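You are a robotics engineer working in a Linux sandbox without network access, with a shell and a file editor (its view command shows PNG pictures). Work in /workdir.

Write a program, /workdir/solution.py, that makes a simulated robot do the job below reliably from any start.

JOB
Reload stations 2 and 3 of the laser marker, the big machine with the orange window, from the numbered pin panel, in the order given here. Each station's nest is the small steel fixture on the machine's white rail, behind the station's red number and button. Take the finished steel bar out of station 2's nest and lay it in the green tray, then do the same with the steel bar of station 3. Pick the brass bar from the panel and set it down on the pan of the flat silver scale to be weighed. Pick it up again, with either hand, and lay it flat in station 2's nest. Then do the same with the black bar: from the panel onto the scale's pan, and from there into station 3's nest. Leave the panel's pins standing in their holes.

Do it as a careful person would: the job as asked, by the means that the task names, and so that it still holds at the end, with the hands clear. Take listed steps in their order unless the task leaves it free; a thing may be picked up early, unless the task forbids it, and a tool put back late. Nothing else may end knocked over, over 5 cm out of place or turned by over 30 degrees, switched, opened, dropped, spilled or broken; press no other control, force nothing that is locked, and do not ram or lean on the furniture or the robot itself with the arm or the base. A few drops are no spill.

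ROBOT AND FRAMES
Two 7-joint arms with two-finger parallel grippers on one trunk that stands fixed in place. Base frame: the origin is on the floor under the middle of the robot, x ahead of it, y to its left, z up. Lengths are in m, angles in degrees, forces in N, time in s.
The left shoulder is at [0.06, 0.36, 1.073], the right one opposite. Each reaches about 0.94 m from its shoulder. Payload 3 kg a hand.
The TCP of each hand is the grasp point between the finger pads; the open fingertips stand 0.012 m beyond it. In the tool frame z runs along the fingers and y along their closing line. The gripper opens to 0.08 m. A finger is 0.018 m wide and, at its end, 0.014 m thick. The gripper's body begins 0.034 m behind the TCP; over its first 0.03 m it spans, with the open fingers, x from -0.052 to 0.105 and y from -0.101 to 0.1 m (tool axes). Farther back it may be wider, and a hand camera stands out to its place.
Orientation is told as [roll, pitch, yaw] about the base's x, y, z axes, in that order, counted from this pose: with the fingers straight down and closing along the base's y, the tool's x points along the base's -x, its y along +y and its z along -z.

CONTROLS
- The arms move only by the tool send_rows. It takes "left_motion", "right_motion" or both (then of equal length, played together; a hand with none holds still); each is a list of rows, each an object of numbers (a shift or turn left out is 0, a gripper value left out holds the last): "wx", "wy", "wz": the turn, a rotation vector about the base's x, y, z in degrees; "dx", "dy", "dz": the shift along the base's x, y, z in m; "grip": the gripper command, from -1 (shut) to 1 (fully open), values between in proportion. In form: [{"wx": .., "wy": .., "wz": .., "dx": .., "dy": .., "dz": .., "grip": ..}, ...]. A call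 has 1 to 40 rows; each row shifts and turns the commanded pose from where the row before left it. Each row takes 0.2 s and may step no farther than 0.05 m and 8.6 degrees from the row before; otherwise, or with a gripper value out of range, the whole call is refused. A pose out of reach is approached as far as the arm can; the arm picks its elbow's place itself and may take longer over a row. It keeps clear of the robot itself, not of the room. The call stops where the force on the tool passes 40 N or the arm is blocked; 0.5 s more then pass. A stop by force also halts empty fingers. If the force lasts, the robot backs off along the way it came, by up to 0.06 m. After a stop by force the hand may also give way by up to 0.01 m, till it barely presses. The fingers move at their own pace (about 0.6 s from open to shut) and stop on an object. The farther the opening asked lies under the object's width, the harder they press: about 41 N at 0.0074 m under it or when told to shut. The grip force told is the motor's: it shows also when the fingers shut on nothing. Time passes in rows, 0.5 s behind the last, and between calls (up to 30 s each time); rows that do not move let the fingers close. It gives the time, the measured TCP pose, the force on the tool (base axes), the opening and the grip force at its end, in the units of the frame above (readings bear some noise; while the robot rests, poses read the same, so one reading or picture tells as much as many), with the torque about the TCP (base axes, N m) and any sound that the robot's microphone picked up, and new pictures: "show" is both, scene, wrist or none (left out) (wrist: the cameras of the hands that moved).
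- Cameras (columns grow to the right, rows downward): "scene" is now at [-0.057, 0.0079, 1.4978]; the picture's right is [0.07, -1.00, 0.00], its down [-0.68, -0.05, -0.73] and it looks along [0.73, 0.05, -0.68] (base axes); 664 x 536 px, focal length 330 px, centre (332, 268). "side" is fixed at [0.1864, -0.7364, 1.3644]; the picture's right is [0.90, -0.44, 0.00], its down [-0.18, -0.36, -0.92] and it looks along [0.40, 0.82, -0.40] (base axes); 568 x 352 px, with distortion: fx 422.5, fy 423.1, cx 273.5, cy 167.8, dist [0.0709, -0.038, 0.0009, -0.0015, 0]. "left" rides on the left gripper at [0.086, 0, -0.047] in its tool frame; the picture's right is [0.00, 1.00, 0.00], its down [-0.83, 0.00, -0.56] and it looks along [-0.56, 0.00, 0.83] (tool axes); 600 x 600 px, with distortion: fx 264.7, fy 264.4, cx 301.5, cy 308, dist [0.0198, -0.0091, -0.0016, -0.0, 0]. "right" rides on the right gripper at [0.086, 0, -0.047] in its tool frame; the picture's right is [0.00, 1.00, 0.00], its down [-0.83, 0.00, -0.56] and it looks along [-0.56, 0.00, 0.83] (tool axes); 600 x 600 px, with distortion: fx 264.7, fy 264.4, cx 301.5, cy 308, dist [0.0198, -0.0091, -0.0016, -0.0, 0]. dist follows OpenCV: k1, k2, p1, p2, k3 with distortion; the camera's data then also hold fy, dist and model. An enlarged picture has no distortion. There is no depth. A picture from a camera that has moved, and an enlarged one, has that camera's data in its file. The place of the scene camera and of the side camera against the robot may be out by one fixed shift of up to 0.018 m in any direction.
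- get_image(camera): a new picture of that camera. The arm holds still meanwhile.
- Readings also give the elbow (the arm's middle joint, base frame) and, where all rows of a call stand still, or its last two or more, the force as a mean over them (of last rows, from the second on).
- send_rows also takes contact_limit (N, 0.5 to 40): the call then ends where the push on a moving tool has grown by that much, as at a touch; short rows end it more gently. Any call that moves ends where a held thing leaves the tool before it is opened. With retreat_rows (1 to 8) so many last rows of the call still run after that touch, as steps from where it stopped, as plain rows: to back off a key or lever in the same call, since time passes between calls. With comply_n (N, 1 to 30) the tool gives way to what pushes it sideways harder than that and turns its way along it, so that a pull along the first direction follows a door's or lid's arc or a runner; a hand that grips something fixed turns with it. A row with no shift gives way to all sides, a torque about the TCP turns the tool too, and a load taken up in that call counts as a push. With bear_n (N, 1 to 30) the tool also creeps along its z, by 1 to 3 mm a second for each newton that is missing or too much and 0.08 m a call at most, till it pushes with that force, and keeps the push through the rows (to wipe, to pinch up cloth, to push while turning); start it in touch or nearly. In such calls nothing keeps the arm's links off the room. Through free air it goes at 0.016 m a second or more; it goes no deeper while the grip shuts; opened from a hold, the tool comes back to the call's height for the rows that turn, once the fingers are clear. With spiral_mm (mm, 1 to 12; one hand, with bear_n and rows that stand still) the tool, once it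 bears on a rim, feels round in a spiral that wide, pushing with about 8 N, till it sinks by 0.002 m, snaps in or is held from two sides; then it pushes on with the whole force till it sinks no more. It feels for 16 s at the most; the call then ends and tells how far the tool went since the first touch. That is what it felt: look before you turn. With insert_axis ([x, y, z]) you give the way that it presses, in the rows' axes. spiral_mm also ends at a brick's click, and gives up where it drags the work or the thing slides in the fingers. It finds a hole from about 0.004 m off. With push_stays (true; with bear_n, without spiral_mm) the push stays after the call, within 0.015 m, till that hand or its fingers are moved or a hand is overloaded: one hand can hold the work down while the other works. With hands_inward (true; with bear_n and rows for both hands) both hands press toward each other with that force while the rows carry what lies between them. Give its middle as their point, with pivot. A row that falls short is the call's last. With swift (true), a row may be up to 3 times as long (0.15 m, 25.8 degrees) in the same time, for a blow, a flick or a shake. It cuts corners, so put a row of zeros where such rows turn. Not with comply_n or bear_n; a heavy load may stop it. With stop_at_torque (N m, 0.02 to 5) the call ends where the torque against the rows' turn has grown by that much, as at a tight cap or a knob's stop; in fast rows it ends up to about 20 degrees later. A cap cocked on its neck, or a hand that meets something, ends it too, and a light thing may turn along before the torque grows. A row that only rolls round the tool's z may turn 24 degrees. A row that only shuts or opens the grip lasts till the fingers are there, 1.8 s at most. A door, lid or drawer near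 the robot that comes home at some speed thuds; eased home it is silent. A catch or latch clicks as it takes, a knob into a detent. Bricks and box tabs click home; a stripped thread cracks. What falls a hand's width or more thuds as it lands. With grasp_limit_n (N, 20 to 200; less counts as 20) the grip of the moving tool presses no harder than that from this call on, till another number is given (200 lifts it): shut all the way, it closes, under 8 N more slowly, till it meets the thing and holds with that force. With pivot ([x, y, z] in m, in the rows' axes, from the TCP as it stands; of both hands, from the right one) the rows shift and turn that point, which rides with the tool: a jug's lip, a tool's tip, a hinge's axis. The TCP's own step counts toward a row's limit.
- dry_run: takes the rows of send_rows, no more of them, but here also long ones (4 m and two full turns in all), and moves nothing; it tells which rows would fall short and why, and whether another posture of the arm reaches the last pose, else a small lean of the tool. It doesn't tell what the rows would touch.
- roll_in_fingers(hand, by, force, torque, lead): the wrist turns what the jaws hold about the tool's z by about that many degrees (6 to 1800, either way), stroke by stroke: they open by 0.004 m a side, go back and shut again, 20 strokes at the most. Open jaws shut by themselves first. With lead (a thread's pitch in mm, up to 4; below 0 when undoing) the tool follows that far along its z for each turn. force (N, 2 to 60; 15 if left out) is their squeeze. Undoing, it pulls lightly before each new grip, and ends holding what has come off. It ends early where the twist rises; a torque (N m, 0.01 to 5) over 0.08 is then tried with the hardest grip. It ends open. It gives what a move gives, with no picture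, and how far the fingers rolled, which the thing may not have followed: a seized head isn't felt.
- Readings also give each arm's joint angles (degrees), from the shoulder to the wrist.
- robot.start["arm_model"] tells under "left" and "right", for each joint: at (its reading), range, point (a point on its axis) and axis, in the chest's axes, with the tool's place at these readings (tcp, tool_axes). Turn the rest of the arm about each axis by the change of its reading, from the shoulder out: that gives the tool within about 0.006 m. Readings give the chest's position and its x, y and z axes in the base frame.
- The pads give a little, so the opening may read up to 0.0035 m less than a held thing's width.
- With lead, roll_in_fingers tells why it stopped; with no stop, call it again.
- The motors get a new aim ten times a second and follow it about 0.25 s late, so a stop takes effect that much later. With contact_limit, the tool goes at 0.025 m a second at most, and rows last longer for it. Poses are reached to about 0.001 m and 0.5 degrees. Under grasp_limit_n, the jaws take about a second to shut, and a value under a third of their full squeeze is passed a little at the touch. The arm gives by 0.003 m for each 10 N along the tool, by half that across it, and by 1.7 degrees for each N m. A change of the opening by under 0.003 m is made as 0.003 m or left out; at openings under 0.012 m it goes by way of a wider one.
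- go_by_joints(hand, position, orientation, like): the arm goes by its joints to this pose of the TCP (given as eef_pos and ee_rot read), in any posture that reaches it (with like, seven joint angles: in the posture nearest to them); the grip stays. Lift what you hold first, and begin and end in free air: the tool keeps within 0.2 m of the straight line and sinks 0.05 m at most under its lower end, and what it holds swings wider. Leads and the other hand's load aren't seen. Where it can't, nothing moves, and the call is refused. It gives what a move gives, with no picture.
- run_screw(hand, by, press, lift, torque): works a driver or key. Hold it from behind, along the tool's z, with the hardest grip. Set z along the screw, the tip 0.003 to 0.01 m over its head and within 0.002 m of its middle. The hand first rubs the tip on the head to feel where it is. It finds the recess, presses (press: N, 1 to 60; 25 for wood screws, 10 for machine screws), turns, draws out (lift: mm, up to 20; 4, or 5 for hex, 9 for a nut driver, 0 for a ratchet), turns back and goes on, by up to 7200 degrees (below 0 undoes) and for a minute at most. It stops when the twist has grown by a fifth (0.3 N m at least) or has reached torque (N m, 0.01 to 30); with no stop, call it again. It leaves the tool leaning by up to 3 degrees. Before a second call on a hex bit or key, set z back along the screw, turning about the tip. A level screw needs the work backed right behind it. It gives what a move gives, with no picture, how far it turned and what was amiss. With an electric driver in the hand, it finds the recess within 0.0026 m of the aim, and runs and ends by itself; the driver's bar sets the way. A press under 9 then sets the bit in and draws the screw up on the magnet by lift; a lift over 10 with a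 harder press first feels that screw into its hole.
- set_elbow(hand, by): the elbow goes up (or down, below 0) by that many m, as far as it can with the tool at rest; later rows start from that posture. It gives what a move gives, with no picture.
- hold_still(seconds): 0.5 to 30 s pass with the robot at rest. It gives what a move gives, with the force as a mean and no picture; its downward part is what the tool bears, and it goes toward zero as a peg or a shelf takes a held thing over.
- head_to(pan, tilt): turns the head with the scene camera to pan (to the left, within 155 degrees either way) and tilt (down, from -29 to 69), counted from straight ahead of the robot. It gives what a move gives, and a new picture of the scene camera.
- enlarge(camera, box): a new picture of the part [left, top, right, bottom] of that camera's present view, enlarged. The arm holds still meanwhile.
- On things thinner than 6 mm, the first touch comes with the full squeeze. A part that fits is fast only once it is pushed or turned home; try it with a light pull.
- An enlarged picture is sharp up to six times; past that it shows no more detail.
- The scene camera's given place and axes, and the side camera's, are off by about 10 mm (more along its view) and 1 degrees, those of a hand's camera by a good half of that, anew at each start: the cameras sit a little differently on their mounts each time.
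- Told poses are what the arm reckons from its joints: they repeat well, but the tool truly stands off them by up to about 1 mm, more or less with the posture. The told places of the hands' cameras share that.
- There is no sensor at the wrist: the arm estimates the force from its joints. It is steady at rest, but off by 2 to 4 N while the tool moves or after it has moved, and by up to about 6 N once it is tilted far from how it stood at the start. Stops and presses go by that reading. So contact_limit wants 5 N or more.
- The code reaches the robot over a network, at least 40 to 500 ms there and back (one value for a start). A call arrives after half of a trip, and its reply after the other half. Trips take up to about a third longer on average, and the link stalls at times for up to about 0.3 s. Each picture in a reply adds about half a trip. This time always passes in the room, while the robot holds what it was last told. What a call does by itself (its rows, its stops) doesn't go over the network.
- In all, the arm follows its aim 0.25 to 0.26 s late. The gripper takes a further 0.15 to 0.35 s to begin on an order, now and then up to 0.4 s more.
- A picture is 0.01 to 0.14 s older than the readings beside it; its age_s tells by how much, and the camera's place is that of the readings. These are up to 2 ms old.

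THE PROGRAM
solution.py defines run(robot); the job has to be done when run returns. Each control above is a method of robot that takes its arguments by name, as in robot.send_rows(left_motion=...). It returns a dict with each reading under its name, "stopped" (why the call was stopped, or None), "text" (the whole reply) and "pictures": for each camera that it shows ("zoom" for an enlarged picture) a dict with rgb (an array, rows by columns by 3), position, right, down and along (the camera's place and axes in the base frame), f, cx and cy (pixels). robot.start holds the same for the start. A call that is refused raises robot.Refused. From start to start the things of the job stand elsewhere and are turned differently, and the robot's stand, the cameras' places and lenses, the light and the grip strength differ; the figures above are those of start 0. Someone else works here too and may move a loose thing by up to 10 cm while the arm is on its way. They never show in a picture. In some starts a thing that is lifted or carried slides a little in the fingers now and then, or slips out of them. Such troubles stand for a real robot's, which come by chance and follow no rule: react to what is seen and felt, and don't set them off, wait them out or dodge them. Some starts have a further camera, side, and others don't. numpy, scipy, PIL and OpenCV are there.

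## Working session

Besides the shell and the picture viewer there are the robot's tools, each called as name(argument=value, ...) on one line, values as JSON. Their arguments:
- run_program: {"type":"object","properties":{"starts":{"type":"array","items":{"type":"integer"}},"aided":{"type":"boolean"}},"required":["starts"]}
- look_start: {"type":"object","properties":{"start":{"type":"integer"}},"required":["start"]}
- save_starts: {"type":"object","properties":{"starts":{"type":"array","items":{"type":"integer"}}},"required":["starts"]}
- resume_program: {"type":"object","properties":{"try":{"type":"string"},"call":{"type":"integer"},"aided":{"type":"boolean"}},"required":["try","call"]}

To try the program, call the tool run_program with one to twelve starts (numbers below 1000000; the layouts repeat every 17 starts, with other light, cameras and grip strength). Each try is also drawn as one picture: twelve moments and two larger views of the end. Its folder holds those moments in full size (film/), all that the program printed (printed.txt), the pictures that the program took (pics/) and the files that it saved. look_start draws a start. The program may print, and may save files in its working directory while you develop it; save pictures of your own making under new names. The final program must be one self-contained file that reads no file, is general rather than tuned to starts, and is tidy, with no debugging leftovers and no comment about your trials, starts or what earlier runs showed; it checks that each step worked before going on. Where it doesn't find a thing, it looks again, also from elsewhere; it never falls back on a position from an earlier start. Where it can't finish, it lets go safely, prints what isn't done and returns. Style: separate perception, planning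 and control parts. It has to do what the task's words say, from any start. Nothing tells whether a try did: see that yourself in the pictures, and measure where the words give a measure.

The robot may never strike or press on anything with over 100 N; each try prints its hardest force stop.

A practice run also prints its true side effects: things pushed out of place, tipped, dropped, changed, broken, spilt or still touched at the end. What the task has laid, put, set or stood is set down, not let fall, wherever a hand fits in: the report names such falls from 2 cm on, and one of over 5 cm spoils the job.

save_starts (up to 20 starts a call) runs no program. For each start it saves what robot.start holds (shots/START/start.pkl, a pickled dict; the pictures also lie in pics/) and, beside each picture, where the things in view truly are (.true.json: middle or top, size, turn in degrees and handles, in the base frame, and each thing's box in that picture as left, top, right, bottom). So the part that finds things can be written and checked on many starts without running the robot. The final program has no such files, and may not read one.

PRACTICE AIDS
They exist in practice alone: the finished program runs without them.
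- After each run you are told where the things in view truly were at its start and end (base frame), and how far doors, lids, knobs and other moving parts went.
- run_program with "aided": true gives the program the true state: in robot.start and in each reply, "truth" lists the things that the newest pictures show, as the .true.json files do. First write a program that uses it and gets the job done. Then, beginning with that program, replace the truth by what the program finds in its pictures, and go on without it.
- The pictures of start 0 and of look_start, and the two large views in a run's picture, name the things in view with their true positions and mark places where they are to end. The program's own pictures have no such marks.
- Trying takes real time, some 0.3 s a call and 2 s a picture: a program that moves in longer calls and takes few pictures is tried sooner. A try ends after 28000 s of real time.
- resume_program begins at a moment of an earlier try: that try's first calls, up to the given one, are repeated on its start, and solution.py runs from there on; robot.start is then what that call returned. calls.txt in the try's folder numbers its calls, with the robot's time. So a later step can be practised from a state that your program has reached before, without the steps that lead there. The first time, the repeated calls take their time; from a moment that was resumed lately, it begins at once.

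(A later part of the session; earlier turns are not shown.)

run_program(starts=[0,4,7,10,12,16], aided=true)

```text
start 0: the program ran to its end; ended at 426 s after 319 calls; force stops 0; side effects: brass on the floor; brass was dropped, not set down; bar was dropped, not set down; steel bar was let fall 5 cm into its place; picture: runs/016_start0/film.png
truly, at the start (base frame, m): steel bar middle [0.858, -0.231, 0.921], turned 135.0 degrees; done tray top [0.358, 0.052, 0.879], turned 135.0 degrees; steel bar middle [0.681, -0.408, 0.921], turned 135.0 degrees; brass bar middle [0.722, 0.318, 0.965], turned 135.0 degrees; parts scale pan top [0.537, 0.121, 0.894], turned -135.0 degrees; station two nest top [0.858, -0.231, 0.918], turned 135.0 degrees; black aluminium bar middle [0.672, 0.368, 0.965], turned 135.0 degrees; station three nest top [0.681, -0.408, 0.918], turned 135.0 degrees; locating pin middle [0.646, 0.357, 0.963], turned 135.0 degrees; locating pin middle [0.661, 0.342, 0.963], turned 135.0 degrees; locating pin middle [0.683, 0.394, 0.963], turned 135.0 degrees; locating pin middle [0.698, 0.379, 0.963], turned 135.0 degrees; locating pin middle [0.696, 0.307, 0.963], turned 135.0 degrees; locating pin middle [0.711, 0.292, 0.963], turned 135.0 degrees; locating pin middle [0.733, 0.344, 0.963], turned 135.0 degrees; locating pin middle [0.748, 0.329, 0.963], turned 135.0 degrees
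truly, at the end (base frame, m): steel bar middle [0.335, 0.077, 0.882], turned 135.0 degrees; done tray top [0.358, 0.053, 0.879], turned 135.0 degrees; steel bar middle [0.384, 0.026, 0.882], turned 135.0 degrees; brass bar middle [0.944, -0.041, 0.003], turned 169.0 degrees; parts scale pan top [0.537, 0.121, 0.894], turned -135.0 degrees; station two nest top [0.858, -0.231, 0.918], turned 135.0 degrees; black aluminium bar middle [0.681, -0.408, 0.921], turned 135.0 degrees; station three nest top [0.681, -0.408, 0.918], turned 135.0 degrees; station three button flap middle [0.613, -0.353, 0.893], turned to -0.0 degrees (shut 0.0, open 115.0); station three start button middle [0.618, -0.358, 0.891], slid to -0.0 (shut 0.0, open 0.004); locating pin middle [0.646, 0.357, 0.963], turned 135.0 degrees; locating pin middle [0.661, 0.342, 0.963], turned 135.0 degrees; locating pin middle [0.683, 0.394, 0.963], turned 135.0 degrees; locating pin middle [0.698, 0.379, 0.963], turned 135.0 degrees; station three upper jaw middle [0.732, -0.459, 0.931], slid to -0.0 (shut 0.0, open 0.004); station four button flap middle [0.436, -0.529, 0.893], turned to -0.0 degrees (shut 0.0, open 115.0)
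truly, parts that move: station three button flap turns from 0 (shut) to 115 (open) degrees: -0 at the start, -0 to -0 on the way, -0 at the end; station three start button slides from 0 (shut) to 4 (open) mm: -0 at the start, -0 to -0 on the way, -0 at the end; station three upper jaw slides from 0 (shut) to 4 (open) mm: -0 at the start, -0 to -0 on the way, -0 at the end; station four button flap turns from 0 (shut) to 115 (open) degrees: -0 at the start, -0 to -0 on the way, -0 at the end; station two upper jaw slides from 0 (shut) to 4 (open) mm: -0 at the start, -0 to -0 on the way, -0 at the end; station two lower jaw slides from 0 (shut) to 4 (open) mm: -0 at the start, -0 to -0 on the way, -0 at the end; station two start button slides from 0 (shut) to 4 (open) mm: -0 at the start, -0 to -0 on the way, -0 at the end; station two button flap turns from 0 (shut) to 115 (open) degrees: -0 at the start, -0 to -0 on the way, -0 at the end
FAILED lay the brass bar in station 2 : the brass bar is not in sight

start 4: the program ran to its end; ended at 654 s after 449 calls; force stops 1, the hardest at 40 N; side effects: bar on the floor; black on the floor; black was dropped, not set down; bar was dropped, not set down; picture: runs/016_start4/film.png
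truly, at the start (base frame, m): steel bar middle [0.823, -0.196, 0.921], turned 135.0 degrees; done tray top [0.421, -0.031, 0.879], turned 135.0 degrees; steel bar middle [0.646, -0.372, 0.921], turned 135.0 degrees; brass bar middle [0.687, 0.353, 0.965], turned 135.0 degrees; parts scale pan top [0.601, 0.037, 0.894], turned -135.0 degrees; station two nest top [0.823, -0.196, 0.918], turned 135.0 degrees; black aluminium bar middle [0.636, 0.404, 0.965], turned 135.0 degrees; station three nest top [0.646, -0.372, 0.918], turned 135.0 degrees; locating pin middle [0.661, 0.342, 0.963], turned 135.0 degrees; locating pin middle [0.676, 0.327, 0.963], turned 135.0 degrees; locating pin middle [0.625, 0.378, 0.963], turned 135.0 degrees; locating pin middle [0.61, 0.393, 0.963], turned 135.0 degrees; station three button flap middle [0.577, -0.317, 0.893], turned to -0.0 degrees (shut 0.0, open 115.0); locating pin middle [0.711, 0.292, 0.963], turned 135.0 degrees; station three start button middle [0.583, -0.322, 0.891], slid to -0.0 (shut 0.0, open 0.004); locating pin middle [0.727, 0.277, 0.963], turned 135.0 degrees
truly, at the end (base frame, m): steel bar middle [0.396, -0.006, 0.882], turned -135.0 degrees; done tray top [0.421, -0.031, 0.879], turned 135.0 degrees; steel bar middle [0.38, -0.045, 0.003], turned -162.0 degrees; brass bar middle [0.823, -0.195, 0.921], turned 135.0 degrees; parts scale pan top [0.601, 0.037, 0.894], turned -135.0 degrees; station two nest top [0.823, -0.196, 0.918], turned 135.0 degrees; black aluminium bar middle [0.483, -0.154, 0.006], turned 53.0 degrees; station three nest top [0.646, -0.372, 0.918], turned 135.0 degrees; station three button flap middle [0.577, -0.317, 0.893], turned to -0.0 degrees (shut 0.0, open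 115.0); station three start button middle [0.583, -0.322, 0.891], slid to -0.0 (shut 0.0, open 0.004); locating pin middle [0.61, 0.393, 0.963], turned 135.0 degrees; locating pin middle [0.625, 0.378, 0.963], turned 135.0 degrees; locating pin middle [0.647, 0.43, 0.963], turned 135.0 degrees; locating pin middle [0.662, 0.415, 0.963], turned 135.0 degrees; station three upper jaw middle [0.697, -0.423, 0.931], slid to -0.0 (shut 0.0, open 0.004); locating pin middle [0.661, 0.342, 0.963], turned 134.0 degrees
truly, parts that move: station three button flap turns from 0 (shut) to 115 (open) degrees: -0 at the start, -0 to -0 on the way, -0 at the end; station three start button slides from 0 (shut) to 4 (open) mm: -0 at the start, -0 to -0 on the way, -0 at the end; station three upper jaw slides from 0 (shut) to 4 (open) mm: -0 at the start, -0 to -0 on the way, -0 at the end; station two upper jaw slides from 0 (shut) to 4 (open) mm: -0 at the start, -0 to -0 on the way, -0 at the end; station two lower jaw slides from 0 (shut) to 4 (open) mm: -0 at the start, -0 to -0 on the way, -0 at the end; station two start button slides from 0 (shut) to 4 (open) mm: -0 at the start, -0 to -0 on the way, -0 at the end; station two button flap turns from 0 (shut) to 115 (open) degrees: -0 at the start, -0 to -0 on the way, -0 at the end; station two swivel head turns from 0 (shut) to 180 (open) degrees: 0 at the start, 0 to 0 on the way, 0 at the end
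FAILED lay the steel bar of station 3 in the tray : the hand met something
FAILED lay the black bar in station 3 : the hand met something

start 7: the program ran to its end; ended at 639 s after 372 calls; force stops 0; side effects: black doesn't lie flat; black aluminium bar was let fall 4 cm into its place; picture: runs/016_start7/film.png
truly, at the start (base frame, m): steel bar middle [0.823, -0.196, 0.921], turned 135.0 degrees; done tray top [0.338, 0.072, 0.88], turned 135.0 degrees; steel bar middle [0.646, -0.372, 0.921], turned 135.0 degrees; brass bar middle [0.687, 0.353, 0.965], turned 135.0 degrees; parts scale pan top [0.517, 0.141, 0.894], turned -135.0 degrees; station two nest top [0.823, -0.196, 0.918], turned 135.0 degrees; black aluminium bar middle [0.636, 0.404, 0.965], turned 135.0 degrees; station three nest top [0.646, -0.372, 0.918], turned 135.0 degrees; locating pin middle [0.61, 0.393, 0.963], turned 135.0 degrees; locating pin middle [0.625, 0.378, 0.963], turned 135.0 degrees; locating pin middle [0.661, 0.342, 0.963], turned 135.0 degrees; locating pin middle [0.647, 0.43, 0.963], turned 135.0 degrees; locating pin middle [0.662, 0.415, 0.963], turned 135.0 degrees; locating pin middle [0.676, 0.327, 0.963], turned 135.0 degrees; station three button flap middle [0.577, -0.317, 0.893], turned to -0.0 degrees (shut 0.0, open 115.0); station three start button middle [0.583, -0.322, 0.891], slid to -0.0 (shut 0.0, open 0.004)
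truly, at the end (base frame, m): steel bar middle [0.314, 0.096, 0.883], turned -136.0 degrees; done tray top [0.338, 0.072, 0.88], turned 135.0 degrees; steel bar middle [0.359, 0.049, 0.883], turned 136.0 degrees; brass bar middle [0.823, -0.196, 0.921], turned 135.0 degrees; parts scale pan top [0.517, 0.141, 0.894], turned -135.0 degrees; station two nest top [0.823, -0.196, 0.918], turned 135.0 degrees; black aluminium bar middle [0.645, -0.329, 0.901], turned -135.0 degrees; station three nest top [0.646, -0.372, 0.918], turned 135.0 degrees; station three button flap middle [0.577, -0.317, 0.893], turned to -0.0 degrees (shut 0.0, open 115.0); station three start button middle [0.583, -0.322, 0.891], slid to -0.0 (shut 0.0, open 0.004); locating pin middle [0.61, 0.393, 0.963], turned 135.0 degrees; locating pin middle [0.625, 0.378, 0.963], turned 135.0 degrees; locating pin middle [0.647, 0.43, 0.963], turned 135.0 degrees; locating pin middle [0.662, 0.415, 0.963], turned 135.0 degrees; station three upper jaw middle [0.697, -0.423, 0.931], slid to -0.0 (shut 0.0, open 0.004); locating pin middle [0.661, 0.342, 0.963], turned 135.0 degrees
truly, parts that move: station three button flap turns from 0 (shut) to 115 (open) degrees: -0 at the start, -0 to -0 on the way, -0 at the end; station three start button slides from 0 (shut) to 4 (open) mm: -0 at the start, -0 to -0 on the way, -0 at the end; station three upper jaw slides from 0 (shut) to 4 (open) mm: -0 at the start, -0 to -0 on the way, -0 at the end; station two upper jaw slides from 0 (shut) to 4 (open) mm: -0 at the start, -0 to -0 on the way, -0 at the end; station two lower jaw slides from 0 (shut) to 4 (open) mm: -0 at the start, -0 to -0 on the way, -0 at the end; station two start button slides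 from 0 (shut) to 4 (open) mm: -0 at the start, -0 to -0 on the way, -0 at the end; station two button flap turns from 0 (shut) to 115 (open) degrees: -0 at the start, -0 to -0 on the way, -0 at the end; station two swivel head turns from 0 (shut) to 180 (open) degrees: 0 at the start, 0 to 0 on the way, 0 at the end
FAILED lay the black bar in station 3 : the hand met something

start 10: the program ran to its end; ended at 542 s after 427 calls; force stops 0; side effects: brass is still touched; brass doesn't lie flat; picture: runs/016_start10/film.png
truly, at the start (base frame, m): steel bar middle [0.823, -0.196, 0.921], turned 135.0 degrees; done tray top [0.332, 0.078, 0.879], turned 135.0 degrees; steel bar middle [0.646, -0.372, 0.921], turned 135.0 degrees; brass bar middle [0.687, 0.353, 0.965], turned 135.0 degrees; parts scale pan top [0.51, 0.147, 0.894], turned -135.0 degrees; station two nest top [0.823, -0.196, 0.918], turned 135.0 degrees; black aluminium bar middle [0.636, 0.404, 0.965], turned 135.0 degrees; station three nest top [0.646, -0.372, 0.918], turned 135.0 degrees; locating pin middle [0.676, 0.327, 0.963], turned 135.0 degrees; locating pin middle [0.661, 0.342, 0.963], turned 135.0 degrees; locating pin middle [0.711, 0.292, 0.963], turned 135.0 degrees; locating pin middle [0.625, 0.378, 0.963], turned 135.0 degrees; locating pin middle [0.727, 0.277, 0.963], turned 135.0 degrees; locating pin middle [0.61, 0.393, 0.963], turned 135.0 degrees; locating pin middle [0.713, 0.364, 0.963], turned 135.0 degrees; locating pin middle [0.698, 0.379, 0.963], turned 135.0 degrees
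truly, at the end (base frame, m): steel bar middle [0.299, 0.113, 0.882], turned 134.0 degrees; done tray top [0.331, 0.079, 0.879], turned 135.0 degrees; steel bar middle [0.345, 0.063, 0.882], turned -45.0 degrees; brass bar middle [0.517, -0.332, 1.109], turned 0.0 degrees; parts scale pan top [0.51, 0.147, 0.894], turned -135.0 degrees; station two nest top [0.823, -0.196, 0.918], turned 135.0 degrees; black aluminium bar middle [0.513, 0.149, 0.897], turned 135.0 degrees; station three nest top [0.646, -0.372, 0.918], turned 135.0 degrees; station three button flap middle [0.577, -0.317, 0.893], turned to -0.0 degrees (shut 0.0, open 115.0); station three start button middle [0.583, -0.322, 0.891], slid to -0.0 (shut 0.0, open 0.004); locating pin middle [0.61, 0.393, 0.963], turned 135.0 degrees; locating pin middle [0.625, 0.378, 0.963], turned 135.0 degrees; locating pin middle [0.647, 0.43, 0.963], turned 135.0 degrees; locating pin middle [0.662, 0.415, 0.963], turned 135.0 degrees; station three upper jaw middle [0.697, -0.423, 0.931], slid to -0.0 (shut 0.0, open 0.004); locating pin middle [0.661, 0.342, 0.963], turned 81.0 degrees
truly, parts that move: station four upper jaw slides from 0 (shut) to 4 (open) mm: -0 at the start, -0 to -0 on the way, -0 at the end; station four lower jaw slides from 0 (shut) to 4 (open) mm: -0 at the start, -0 to -0 on the way, -0 at the end; station five upper jaw slides from 0 (shut) to 4 (open) mm: -0 at the start, -0 to -0 on the way, -0 at the end; station four start button slides from 0 (shut) to 4 (open) mm: -0 at the start, -0 to -0 on the way, -0 at the end; station three upper jaw slides from 0 (shut) to 4 (open) mm: -0 at the start, -0 to -0 on the way, -0 at the end; station three button flap turns from 0 (shut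) to 115 (open) degrees: -0 at the start, -0 to -0 on the way, -0 at the end; station three start button slides from 0 (shut) to 4 (open) mm: -0 at the start, -0 to -0 on the way, -0 at the end; station three lower jaw slides from 0 (shut) to 4 (open) mm: -0 at the start, -0 to -0 on the way, -0 at the end
FAILED lay the brass bar in station 2 : the brass bar is not in sight
FAILED lay the black bar in station 3 : the fingers don't get down beside the black bar

start 12: the program ran to its end; ended at 761 s after 492 calls; force stops 2, the hardest at 40 N; side effects: black on the floor; black was dropped, not set down; black aluminium bar was let fall 87 cm into its place; picture: runs/016_start12/film.png
truly, at the start (base frame, m): steel bar middle [0.858, -0.16, 0.921], turned 135.0 degrees; done tray top [0.375, 0.105, 0.88], turned 135.0 degrees; steel bar middle [0.681, -0.337, 0.921], turned 135.0 degrees; brass bar middle [0.722, 0.388, 0.965], turned 135.0 degrees; parts scale pan top [0.554, 0.174, 0.894], turned -135.0 degrees; station two nest top [0.858, -0.16, 0.918], turned 135.0 degrees; black aluminium bar middle [0.672, 0.439, 0.965], turned 135.0 degrees; station three nest top [0.681, -0.337, 0.918], turned 135.0 degrees; parts scale tare button middle [0.442, 0.209, 0.894], slid to -0.0 (shut 0.0, open 0.002); parts scale middle [0.542, 0.187, 0.885], turned -135.0 degrees; locating pin middle [0.646, 0.428, 0.963], turned 135.0 degrees; locating pin middle [0.661, 0.413, 0.963], turned 135.0 degrees; locating pin middle [0.696, 0.378, 0.963], turned 135.0 degrees; locating pin middle [0.711, 0.362, 0.963], turned 135.0 degrees; locating pin middle [0.747, 0.327, 0.963], turned 135.0 degrees; station three button flap middle [0.613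, -0.282, 0.893], turned to -0.0 degrees (shut 0.0, open 115.0)
truly, at the end (base frame, m): steel bar middle [0.353, 0.132, 0.883], turned 136.0 degrees; done tray top [0.376, 0.105, 0.88], turned 135.0 degrees; steel bar middle [0.4, 0.08, 0.883], turned -135.0 degrees; brass bar middle [0.858, -0.16, 0.921], turned 135.0 degrees; parts scale pan top [0.554, 0.174, 0.894], turned -135.0 degrees; station two nest top [0.858, -0.16, 0.918], turned 135.0 degrees; black aluminium bar middle [0.609, -0.155, 0.006], turned -107.0 degrees; station three nest top [0.681, -0.337, 0.918], turned 135.0 degrees; station three button flap middle [0.613, -0.282, 0.893], turned to -0.0 degrees (shut 0.0, open 115.0); station three start button middle [0.618, -0.287, 0.891], slid to -0.0 (shut 0.0, open 0.004); locating pin middle [0.646, 0.428, 0.963], turned 135.0 degrees; locating pin middle [0.661, 0.413, 0.963], turned 135.0 degrees; station four button flap middle [0.436, -0.459, 0.893], turned to -0.0 degrees (shut 0.0, open 115.0); station four start button middle [0.441, -0.464, 0.891], slid to -0.0 (shut 0.0, open 0.004); locating pin middle [0.683, 0.465, 0.963], turned 135.0 degrees; station three upper jaw middle [0.732, -0.388, 0.931], slid to -0.0 (shut 0.0, open 0.004)
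truly, parts that move: parts scale tare button slides from 0 (shut) to 2 (open) mm: -0 at the start, -0 to -0 on the way, -0 at the end; station three button flap turns from 0 (shut) to 115 (open) degrees: -0 at the start, -0 to -0 on the way, -0 at the end; station three upper jaw slides from 0 (shut) to 4 (open) mm: -0 at the start, -0 to -0 on the way, -0 at the end; station three start button slides from 0 (shut) to 4 (open) mm: -0 at the start, -0 to -0 on the way, -0 at the end; station four button flap turns from 0 (shut) to 115 (open) degrees: -0 at the start, -0 to -0 on the way, -0 at the end; station four start button slides from 0 (shut) to 4 (open) mm: -0 at the start, -0 to -0 on the way, -0 at the end; station two upper jaw slides from 0 (shut) to 4 (open) mm: -0 at the start, -0 to -0 on the way, -0 at the end; station two lower jaw slides from 0 (shut) to 4 (open) mm: -0 at the start, -0 to -0 on the way, -0 at the end
FAILED lay the black bar in station 3 : the hand met something

start 16: the program ran to its end; ended at 745 s after 508 calls; force stops 1, the hardest at 40 N; side effects: bar on the floor; black on the floor; bar was dropped, not set down; bar was dropped, not set down; black was dropped, not set down; steel bar was let fall 6 cm into its place; picture: runs/016_start16/film.png
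truly, at the start (base frame, m): steel bar middle [0.823, -0.196, 0.921], turned 135.0 degrees; done tray top [0.422, -0.03, 0.879], turned 135.0 degrees; steel bar middle [0.646, -0.372, 0.921], turned 135.0 degrees; brass bar middle [0.687, 0.353, 0.965], turned 135.0 degrees; parts scale pan top [0.601, 0.038, 0.894], turned -135.0 degrees; station two nest top [0.823, -0.196, 0.918], turned 135.0 degrees; black aluminium bar middle [0.636, 0.404, 0.965], turned 135.0 degrees; station three nest top [0.646, -0.372, 0.918], turned 135.0 degrees; locating pin middle [0.711, 0.292, 0.963], turned 135.0 degrees; locating pin middle [0.676, 0.327, 0.963], turned 135.0 degrees; locating pin middle [0.727, 0.277, 0.963], turned 135.0 degrees; locating pin middle [0.661, 0.342, 0.963], turned 135.0 degrees; locating pin middle [0.762, 0.241, 0.963], turned 135.0 degrees; locating pin middle [0.625, 0.378, 0.963], turned 135.0 degrees; locating pin middle [0.777, 0.226, 0.963], turned 135.0 degrees; locating pin middle [0.748, 0.329, 0.963], turned 135.0 degrees
truly, at the end (base frame, m): steel bar middle [0.792, -0.186, 0.894], turned -147.0 degrees; done tray top [0.422, -0.03, 0.879], turned 135.0 degrees; steel bar middle [0.59, -0.389, 0.003], turned 31.0 degrees; brass bar middle [0.823, -0.196, 0.921], turned 135.0 degrees; parts scale pan top [0.601, 0.038, 0.894], turned -135.0 degrees; station two nest top [0.823, -0.196, 0.918], turned 135.0 degrees; black aluminium bar middle [0.532, -0.204, 0.003], turned 93.0 degrees; station three nest top [0.646, -0.372, 0.918], turned 135.0 degrees; station three button flap middle [0.577, -0.317, 0.893], turned to -0.0 degrees (shut 0.0, open 115.0); station three start button middle [0.583, -0.322, 0.891], slid to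 -0.0 (shut 0.0, open 0.004); locating pin middle [0.61, 0.393, 0.963], turned 135.0 degrees; locating pin middle [0.625, 0.378, 0.963], turned 135.0 degrees; locating pin middle [0.647, 0.43, 0.963], turned 135.0 degrees; locating pin middle [0.662, 0.415, 0.963], turned 135.0 degrees; station three upper jaw middle [0.697, -0.423, 0.931], slid to -0.0 (shut 0.0, open 0.004); locating pin middle [0.661, 0.342, 0.963], turned 135.0 degrees
truly, parts that move: station three upper jaw slides from 0 (shut) to 4 (open) mm: -0 at the start, -0 to -0 on the way, -0 at the end; station three button flap turns from 0 (shut) to 115 (open) degrees: -0 at the start, -0 to -0 on the way, -0 at the end; station three start button slides from 0 (shut) to 4 (open) mm: -0 at the start, -0 to -0 on the way, -0 at the end; station two upper jaw slides from 0 (shut) to 4 (open) mm: -0 at the start, -0 to -0 on the way, -0 at the end; station two lower jaw slides from 0 (shut) to 4 (open) mm: -0 at the start, -0 to -0 on the way, -0 at the end; station two start button slides from 0 (shut) to 4 (open) mm: -0 at the start, -0 to -0 on the way, -0 at the end; station two button flap turns from 0 (shut) to 115 (open) degrees: -0 at the start, -0 to -0 on the way, -0 at the end; station two swivel head turns from 0 (shut) to 180 (open) degrees: 0 at the start, 0 to 0 on the way, 0 at the end
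FAILED lay the steel bar of station 2 in the tray : the hand met something
FAILED lay the steel bar of station 3 in the tray : the hand met something
FAILED lay the black bar in station 3 : the hand met something
```

```bash
cd /workdir; ls; ls runs | tail -30; wc -l src/*.py; cat build.sh
```

```text
build.sh
dev
pics
runs
shots
solution.py
src
start0
summ.py
010_start3
010_start4
011_start1
011_start3
012_start17
012_start18
012_start19
012_start20
012_start21
012_start22
012_start23
012_start24
012_start25
012_start26
013_start2
013_start5
013_start6
013_start9
014_start1
014_start18
014_start21
014_start24
014_start6
015_start24
016_start0
016_start10
016_start12
016_start16
016_start4
016_start7
  165 src/a_head.py
  122 src/b_shapes.py
  223 src/c_view.py
  215 src/d_find.py
  109 src/e_plan.py
  142 src/f_control.py
  183 src/g_scout.py
  195 src/h_job.py
 1354 total
#!/bin/sh
cd /workdir; cat src/[a-y]_*.py > solution.py; [ "$1" = dev ] && cat dev/recorder.py >> solution.py; python3 -c "import ast;ast.parse(open('solution.py').read())"; wc -l solution.py
```

```bash
cd /workdir; cat src/a_head.py src/b_shapes.py src/e_plan.py
```

```text
"""Reload stations 2 and 3 of the laser marker.

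The finished steel bars go from the nests into the green tray. The brass bar
and the black bar go from the pin panel over the scale into the nests.

The file has these parts: geometry, the shapes of the things, perception,
planning, control and the job itself. Lengths are in m, angles in degrees, and
a pose is a 4 x 4 matrix in the base frame unless said otherwise.
"""
from dataclasses import dataclass
from functools import cached_property, partial
from itertools import islice

import cv2
import numpy as np
from scipy.spatial import cKDTree
from scipy.spatial.transform import Rotation

# ----------------------------------------------------------------------------
# Geometry
# ----------------------------------------------------------------------------

MM = 0.001
UP = np.array([0.0, 0.0, 1.0])
FINGERS_DOWN = np.diag([-1.0, 1.0, -1.0])


def make_pose(position=(0, 0, 0), axes=np.eye(3)):
    pose = np.eye(4)
    pose[:3, :3], pose[:3, 3] = axes, position
    return pose


def turn(x=0.0, y=0.0, z=0.0):
    """The rotation by these angles about x, y and z, in that order."""
    return Rotation.from_euler("xyz", [x, y, z], degrees=True).as_matrix()


def place_of(pose):
    return pose[:3, 3]


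def height_of(pose):
    return float(pose[2, 3])


def heading_of(pose):
    """The direction of the pose's x axis, seen from above."""
    return float(np.degrees(np.arctan2(pose[1, 0], pose[0, 0])))


def inverse(pose):
    return make_pose(-pose[:3, :3].T @ pose[:3, 3], pose[:3, :3].T)


def transform(pose, points):
    return np.asarray(points) @ pose[:3, :3].T + pose[:3, 3]


def shifted(pose, shift):
    return make_pose(place_of(pose) + shift, pose[:3, :3])


def at_height(pose, height):
    return shifted(pose, (height - height_of(pose)) * UP)


def unit(vectors):
    return vectors / (np.linalg.norm(vectors, axis=-1, keepdims=True) + 1e-12)


def distance(a, b):
    return float(np.linalg.norm(np.subtract(a, b)))


def angle_between(a, b):
    """The angle of the rotation from one pose to another."""
    return float(np.degrees(Rotation.from_matrix(a[:3, :3] @ b[:3, :3].T).magnitude()))


def spaced(limit, step):
    """Values from -limit to limit, with zero among them."""
    count = round(limit / step)
    return np.arange(-count, count + 1) * step


def grid_points(centre, length, width, count=9):
    """Points all over a level rectangle that is given in mm."""
    shares = np.linspace(-0.5, 0.5, count)
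    return np.array([np.add(centre, (a * length, b * width, 0)) for a in shares for b in shares]) * MM


class Outline:
    """Points along the edges of a thing, in its own frame.

    Each point has its edge's direction and the normals of the two faces that
    meet there. An edge shows when one of these faces is turned to the camera.
    """

    def __init__(self, points, tangents, faces=None):
        self.points = np.asarray(points, float)
        self.tangents = unit(np.broadcast_to(tangents, self.points.shape).astype(float))
        faces = np.zeros((2, 3)) if faces is None else faces
        self.faces = np.broadcast_to(faces, (len(self.points), 2, 3))

    def __add__(self, other):
        return Outline(np.vstack([self.points, other.points]),
                       np.vstack([self.tangents, other.tangents]),
                       np.vstack([self.faces, other.faces]))

    def moved(self, pose):
        axes = pose[:3, :3].T
        return Outline(transform(pose, self.points), self.tangents @ axes, self.faces @ axes)

    def part(self, keep):
        return Outline(self.points[keep], self.tangents[keep], self.faces[keep])

    def facing(self, eye):
        """For each point, how many of its two faces are turned to the eye."""
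        return (np.einsum("nfk,nk->nf", self.faces, eye - self.points) >= 0).sum(axis=1)


def joined(outlines):
    first, *others = outlines
    return sum(others, first)


def line(start, end, step, faces=None):
    """A straight edge, given in mm."""
    start, end = np.array(start, float), np.array(end, float)
    count = max(2, round(distance(start, end) / step))
    shares = (np.arange(count)[:, None] + 0.5) / count
    return Outline((start + shares * (end - start)) * MM, end - start, faces)


def arc(centre, radius, step, first=0, last=360):
    """A level circle or a part of it, given in mm."""
    count = max(3, round(np.radians(last - first) * radius / step))
    angles = np.radians(first + (last - first) * (np.arange(count) + 0.5) / count)
    cos, sin, zero = np.cos(angles), np.sin(angles), np.zeros(count)
    return Outline((centre + radius * np.c_[cos, sin, zero]) * MM, np.c_[-sin, cos, zero])


def rectangle(centre, length, width, step, radius=0):
    """A level rectangle, given in mm, with corners of this radius."""
    parts = []
    for side, (a, b) in enumerate(2 * [(length / 2, width / 2), (width / 2, length / 2)]):
        edge = line((a, radius - b, 0), (a, b - radius, 0), step)
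        if radius:
            edge += arc(np.array([a - radius, b - radius, 0]), radius, step, 0, 90)
        parts.append(edge.moved(make_pose(np.multiply(centre, MM), turn(z=90 * side))))
    return joined(parts)


def box(size, step):
    """The twelve edges of a box about the origin, given in mm."""
    axes, parts = np.eye(3), []
    for along in range(3):
        for a in (axes[along - 1], -axes[along - 1]):
            for b in (axes[along - 2], -axes[along - 2]):
                ends = [(a + b + sign * axes[along]) * size / 2 for sign in (-1, 1)]
                parts.append(line(*ends, step[along], np.array([a, b])))
    return joined(parts)


# ----------------------------------------------------------------------------
# The shapes of the things (mm)
# ----------------------------------------------------------------------------

# Edges of the finger on the tool's +y side, with y counted from its pad's face.
FINGER_EDGES = [
    ((8.83, 9.45, 11.26), (9.02, 9.40, -3.84)),
    ((6.65, 1.25, 12.05), (7.65, 13.15, 11.46)),
    ((8.74, 14.30, 10.44), (8.95, 14.37, -3.86)),
    ((7.38, 8.01, -5.30), (-7.62, 8.00, -5.27)),
    ((-8.64, 0.99, -4.73), (-8.73, 7.49, -4.85)),
    ((-8.95, 8.33, -5.84), (-10.02, 15.49, -18.24)),
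    ((9.05, 15.64, -5.26), (10.54, 24.06, -20.12)),
    ((9.09, 8.02, -5.36), (10.37, 16.89, -20.79)),
    ((10.39, 12.99, -22.17), (10.31, 15.99, -22.14)),
]
# Blocks that cover this finger: two levels (half width, y from, y to, z) each.
FINGER_BLOCKS = [
    ((9.5, -0.3, 15, 12.5), (9.5, -0.3, 15, -5.5)),
    ((10, 7, 17, -4), (12, 14, 27, -21)),
    ((12, 9, 27, -21), (14, 9, 40, -34)),
]
PALM = [(x, y, z) for x, z in ((8, -33), (-52, -33), (-52, -70)) for y in (-130, 130)]
HAND_UNDERSIDE = grid_points((26.5, 0, -34), 157, 202)


def finger_outline(opening):
    half = np.array([0, opening / MM / 2, 0])
    return joined(line((start + half) * mirror, (end + half) * mirror, 0.5)
                  for mirror in ([1, 1, 1], [1, -1, 1]) for start, end in FINGER_EDGES)


def shank_points(opening):
    """Points on the grey shanks of the fingers."""
    return np.array([(9.8, side * (opening / MM / 2 + y - 0.55 * z), z)
                     for y in (7, 9, 11) for z in range(-17, -8, 2) for side in (1, -1)]) * MM


def hand_blocks(opening):
    """Corners of blocks that cover what the hand camera sees of its own hand."""
    blocks = [[(x, side * (y + opening / MM / 2), z)
               for half, *ys, z in levels for x in (-half, half) for y in ys]
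              for levels in FINGER_BLOCKS for side in (1, -1)]
    return [np.array(block) * MM for block in blocks + [PALM]]


BAR_LENGTH, BAR_WIDTH, BAR_THICKNESS = 70.0, 13.0, 6.0
HALF_HEIGHT = BAR_THICKNESS * MM / 2


class Stance:
    """The shape of a bar that lies this wide and high. Its frame lies in its middle, with x along it."""

    def __init__(self, width, height):
        self.width, self.half_height = width * MM, height * MM / 2
        size = np.array([BAR_LENGTH, width, height]) - 0.3  # its edges are slightly rounded
        x, y, z = size / 2
        self.outline = box(size, step=(1.2, 0.4, 0.8))
        self.sides = [[self.outline.part((self.outline.faces.sum(axis=1) == (*side, level)).all(axis=1))
                       for level in (1, -1)] for side in ((1, 0), (-1, 0), (0, 1), (0, -1))]   # upper and lower edge
        self.beyond_ends = joined(line((end * 1.1, side, z), (end * 1.5, side, z), 1)
                                  for end in (-x, x) for side in (-y, y))
        self.top_lanes = np.array([[(along, lane, z) for along in spaced(x - 4, 0.5)]
                                   for lane in (-y / 2, 0, y / 2)]) * MM


FLAT, ON_EDGE = Stance(BAR_WIDTH, BAR_THICKNESS), Stance(BAR_THICKNESS, BAR_WIDTH)

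# A nest's frame is that of a bar seated in it, with y toward the station's number.
SEAT = dict(length=76, width=15.8)
NEST_CONTROLS = [((-12, 80, 0), 24), ((0, -50, 0), 15), ((0, -70, 0), 15)]  # start button and jaws: place, radius
GUIDE_SCREWS = [np.array([x, y, 1.8]) for x in (-25, 25) for y in (-15, 15)]
NEST_SCREWS = joined(arc(centre, 1.25, 0.25) for centre in GUIDE_SCREWS)
NEST = joined([arc(centre, 1.25, 0.5) + arc(centre - 0.7 * UP, 2.5, 1) for centre in GUIDE_SCREWS]
              + [rectangle((x, y, 0.8), 17, 12.5, 2) for x in (-25, 25) for y in (-13.75, 13.75)]
              + [rectangle((x, 0, 2), 3.4, 12.6, 1) for x in (-38.3, 38.3)])

# The scale's frame lies on the middle of its pan, with y toward the display.
PAN = dict(length=140, width=140)
TARE_BUTTON, TARE_RADIUS = np.array([-55.5, 104.5, 1.5]), 8.7
TARE = arc(TARE_BUTTON, TARE_RADIUS, 1)
SCALE = rectangle((0, 18.3, 0), 168, 218.5, 4, radius=18) + rectangle((0, 104.5, 0), 60, 24, 2) + TARE

# The tray's frame lies on the middle of its floor, with x across it.
TRAY_FLOOR = dict(length=92, width=182)
TRAY = box(np.array([99.5, 189.5, 11.0]), step=(3, 3, 20)).moved(make_pose(1.5 * MM * UP))


@dataclass
class Row:
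    """A row of red number discs, each beside the place of a bar."""
    diameter: float
    pitch: tuple    # from one bar's place to that of the next number
    offset: tuple   # from a bar's place to its disc


RAIL = Row(27.0, (-250.0, 0, 0), (40.4, 72.5, -37.5))
PANEL = Row(25.6, (0, 71.3, 0), (-59.5, 0, -3.0))
SLOT_PINS = [((x, y, 0), 3) for x in (-27, 27) for y in (-10, 10)]     # place, radius
PANEL_CORNERS = np.array([(-170, -177, -200), (63, 177, -3)]) * MM     # from the place of number 3

# The digits 1 to 5 as printed on the discs. A cell is 0.09 of the disc's radius.
DIGITS = """
..........  ..........  ..........  ..........  ..........
.....##...  ...####...  ...####...  ....####..  ..######..
...####...  ..######..  ..######..  ...#####..  .#######..
..#####...  .########.  .########.  ...#####..  .######...
..#####...  .###..###.  .###..###.  ..##.###..  .###......
....###...  .###..###.  ......###.  ..##.###..  .######...
....###...  .....####.  ....####..  ..##.###..  .#######..
....###...  .....###..  ....###...  .###.###..  .###.####.
....###...  ....####..  ....####..  .##..###..  ......###.
....###...  ...####...  ......###.  .##..###..  ......###.
....###...  ...###....  .###..###.  .########.  .###..###.
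....###...  ..###.....  .###..###.  .########.  .###..###.
....###...  .#######..  .########.  .########.  .########.
....###...  .########.  ..######..  .....###..  ..######..
....###...  .########.  ...####...  .....###..  ...####...
..........  ..........  ..........  ..........  ..........
"""


# ----------------------------------------------------------------------------
# Planning
# ----------------------------------------------------------------------------

FULL_OPENING = 0.08
FINGER_ROOM = 0.012     # by which the opening exceeds a bar as the fingers go down beside it
FINGER_GAP = BAR_WIDTH * MM + FINGER_ROOM
LOOK_HEIGHT = 0.10      # of the TCP over a thing, for a wide look
HOVER_HEIGHT = 0.035    # of the TCP over a thing, for a close look
CARRY_HEIGHT = 0.045    # of the TCP over the highest place on the way
GRIP_HEIGHT = 0.003     # of the TCP over a bar's middle, where there is room under the bar
LEANS = (0, 4, 8, 12, 16)

# Where the hands wait, and from where they look over the work area: hand, TCP, heading.
REST = {"left": (0.46, 0.45, 1.14), "right": (0.52, -0.33, 1.12)}
SURVEY = [
    ("left", (0.58, 0.30, 1.18), 0),
    ("right", (0.64, -0.28, 1.18), 0),
    ("right", (0.48, 0.00, 1.18), 0),
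    ("left", (0.50, 0.20, 1.18), 45),
    ("right", (0.58, -0.18, 1.20), 45),
    ("right", (0.50, -0.40, 1.18), -20),
    ("left", (0.56, 0.45, 1.18), -20),
    ("left", (0.60, 0.10, 1.20), 0),
    ("right", (0.45, -0.12, 1.16), 20),
]

# From where a hand looks at a thing, in turn: shifts along the hand's heading, to its left and up.
OUTLOOKS = np.array([(0, 0, 0), (0, 0.03, 0.03), (-0.03, 0, 0.06), (-0.04, 0.06, 0.10), (0, -0.02, 0.12)])

# Where in its frame a nest is aimed at, in turn, until the bar goes in.
NEST_AIMS = np.array([(0, 0, 0), (0, 0, 0), (0, 0.8, 0), (0, -0.8, 0), (1.3, 0, 0), (-1.3, 0, 0)]) * MM


def hand_pose(position, heading, lean=0.0):
    """Fingers down and closing across the heading, with their tips leaning toward it."""
    return make_pose(position, turn(y=-lean, z=heading) @ FINGERS_DOWN)


def nearest_heading(pose, heading):
    """Of a bar's two headings, the one that is nearer to this."""
    return heading + (heading_of(pose) - heading + 90) % 180 - 90


def facing(pose, heading):
    """A level pose, turned round if that brings it nearer to this heading."""
    return make_pose(place_of(pose), turn(z=nearest_heading(pose, heading)))


def over(pose, height, heading, lean):
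    """The hand at this height over a bar's pose, ready to close on it. Crosswise, it points to the right."""
    return hand_pose(place_of(pose) + height * UP, nearest_heading(pose, heading - 20), lean)


def outlooks(tool):
    axes = turn(z=heading_of(tool) + 180)
    return [shifted(tool, axes @ shift) for shift in OUTLOOKS]


def tip_height(tool):
    """The height of the lowest corner of the fingertips."""
    return height_of(tool) + (np.array([(9, 0, 12), (-9, 0, 12)]) @ tool[2, :3]).min() * MM


def with_tips_at(tool, height):
    return shifted(tool, (height - tip_height(tool)) * UP)


def holding_at(spot, load, heading):
    """The pose of the hand, nearest to this heading, that brings its load level and square onto a spot."""
    tools = [spot @ make_pose(axes=turn(z=angle)) @ inverse(load) for angle in range(0, 360, 90)]
    return min(tools, key=partial(angle_between, hand_pose(place_of(spot), heading)))


def grips(bar, stance, heading, lean):
    """Hand poses and widths, the best first: across a bar's middle, by both ends, across it near an end."""
    ways = [(0, 0, stance.width), (0, 90, BAR_LENGTH * MM), (-0.026, 0, stance.width), (0.026, 0, stance.width)]
    return [(over(bar @ make_pose((along, 0, 0), turn(z=angle)), GRIP_HEIGHT, heading, lean), width)
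            for along, angle, width in ways]


def fits_a_nest(load, stance):
    """Whether a bar is held flat and across its middle, as the gap in a nest calls for."""
    return stance is FLAT and abs(load[1, 0]) < 0.5 and abs(place_of(inverse(load))[0]) < 0.0075


def fingers_miss(tool, width, obstacles):
    """Whether fingers that close on this width stay off each (place, radius), seen from above."""
    tips = transform(tool, np.vstack([grid_points((0, side * (width / MM / 2 + 10), 12), 18, 20) for side in (-1, 1)]))
    return all(np.linalg.norm((tips - place)[:, :2], axis=1).min() > radius + 4 * MM for place, radius in obstacles)


def body_misses(tool, frame, corners):
    """Whether the gripper's body stays off the block between two corners in a frame."""
    points = transform(inverse(frame) @ tool, HAND_UNDERSIDE)
    return not ((points > corners[0] - 6 * MM) & (points < corners[1] + 6 * MM)).all(axis=1).any()


def lying_on(surface, offset=(0, 0)):
    """The pose of a bar that lies on a surface, along its x axis."""
    return surface @ make_pose((*offset, HALF_HEIGHT))


def lies_within(bar, surface, length, width):
    """Whether a bar lies flat on a surface, wholly inside this size in mm."""
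    corners = transform(inverse(surface) @ bar, grid_points((0, 0, -BAR_THICKNESS / 2), BAR_LENGTH, BAR_WIDTH, 2))
    return bool((np.abs(corners / MM) < (length / 2, width / 2, 4.5)).all())
```

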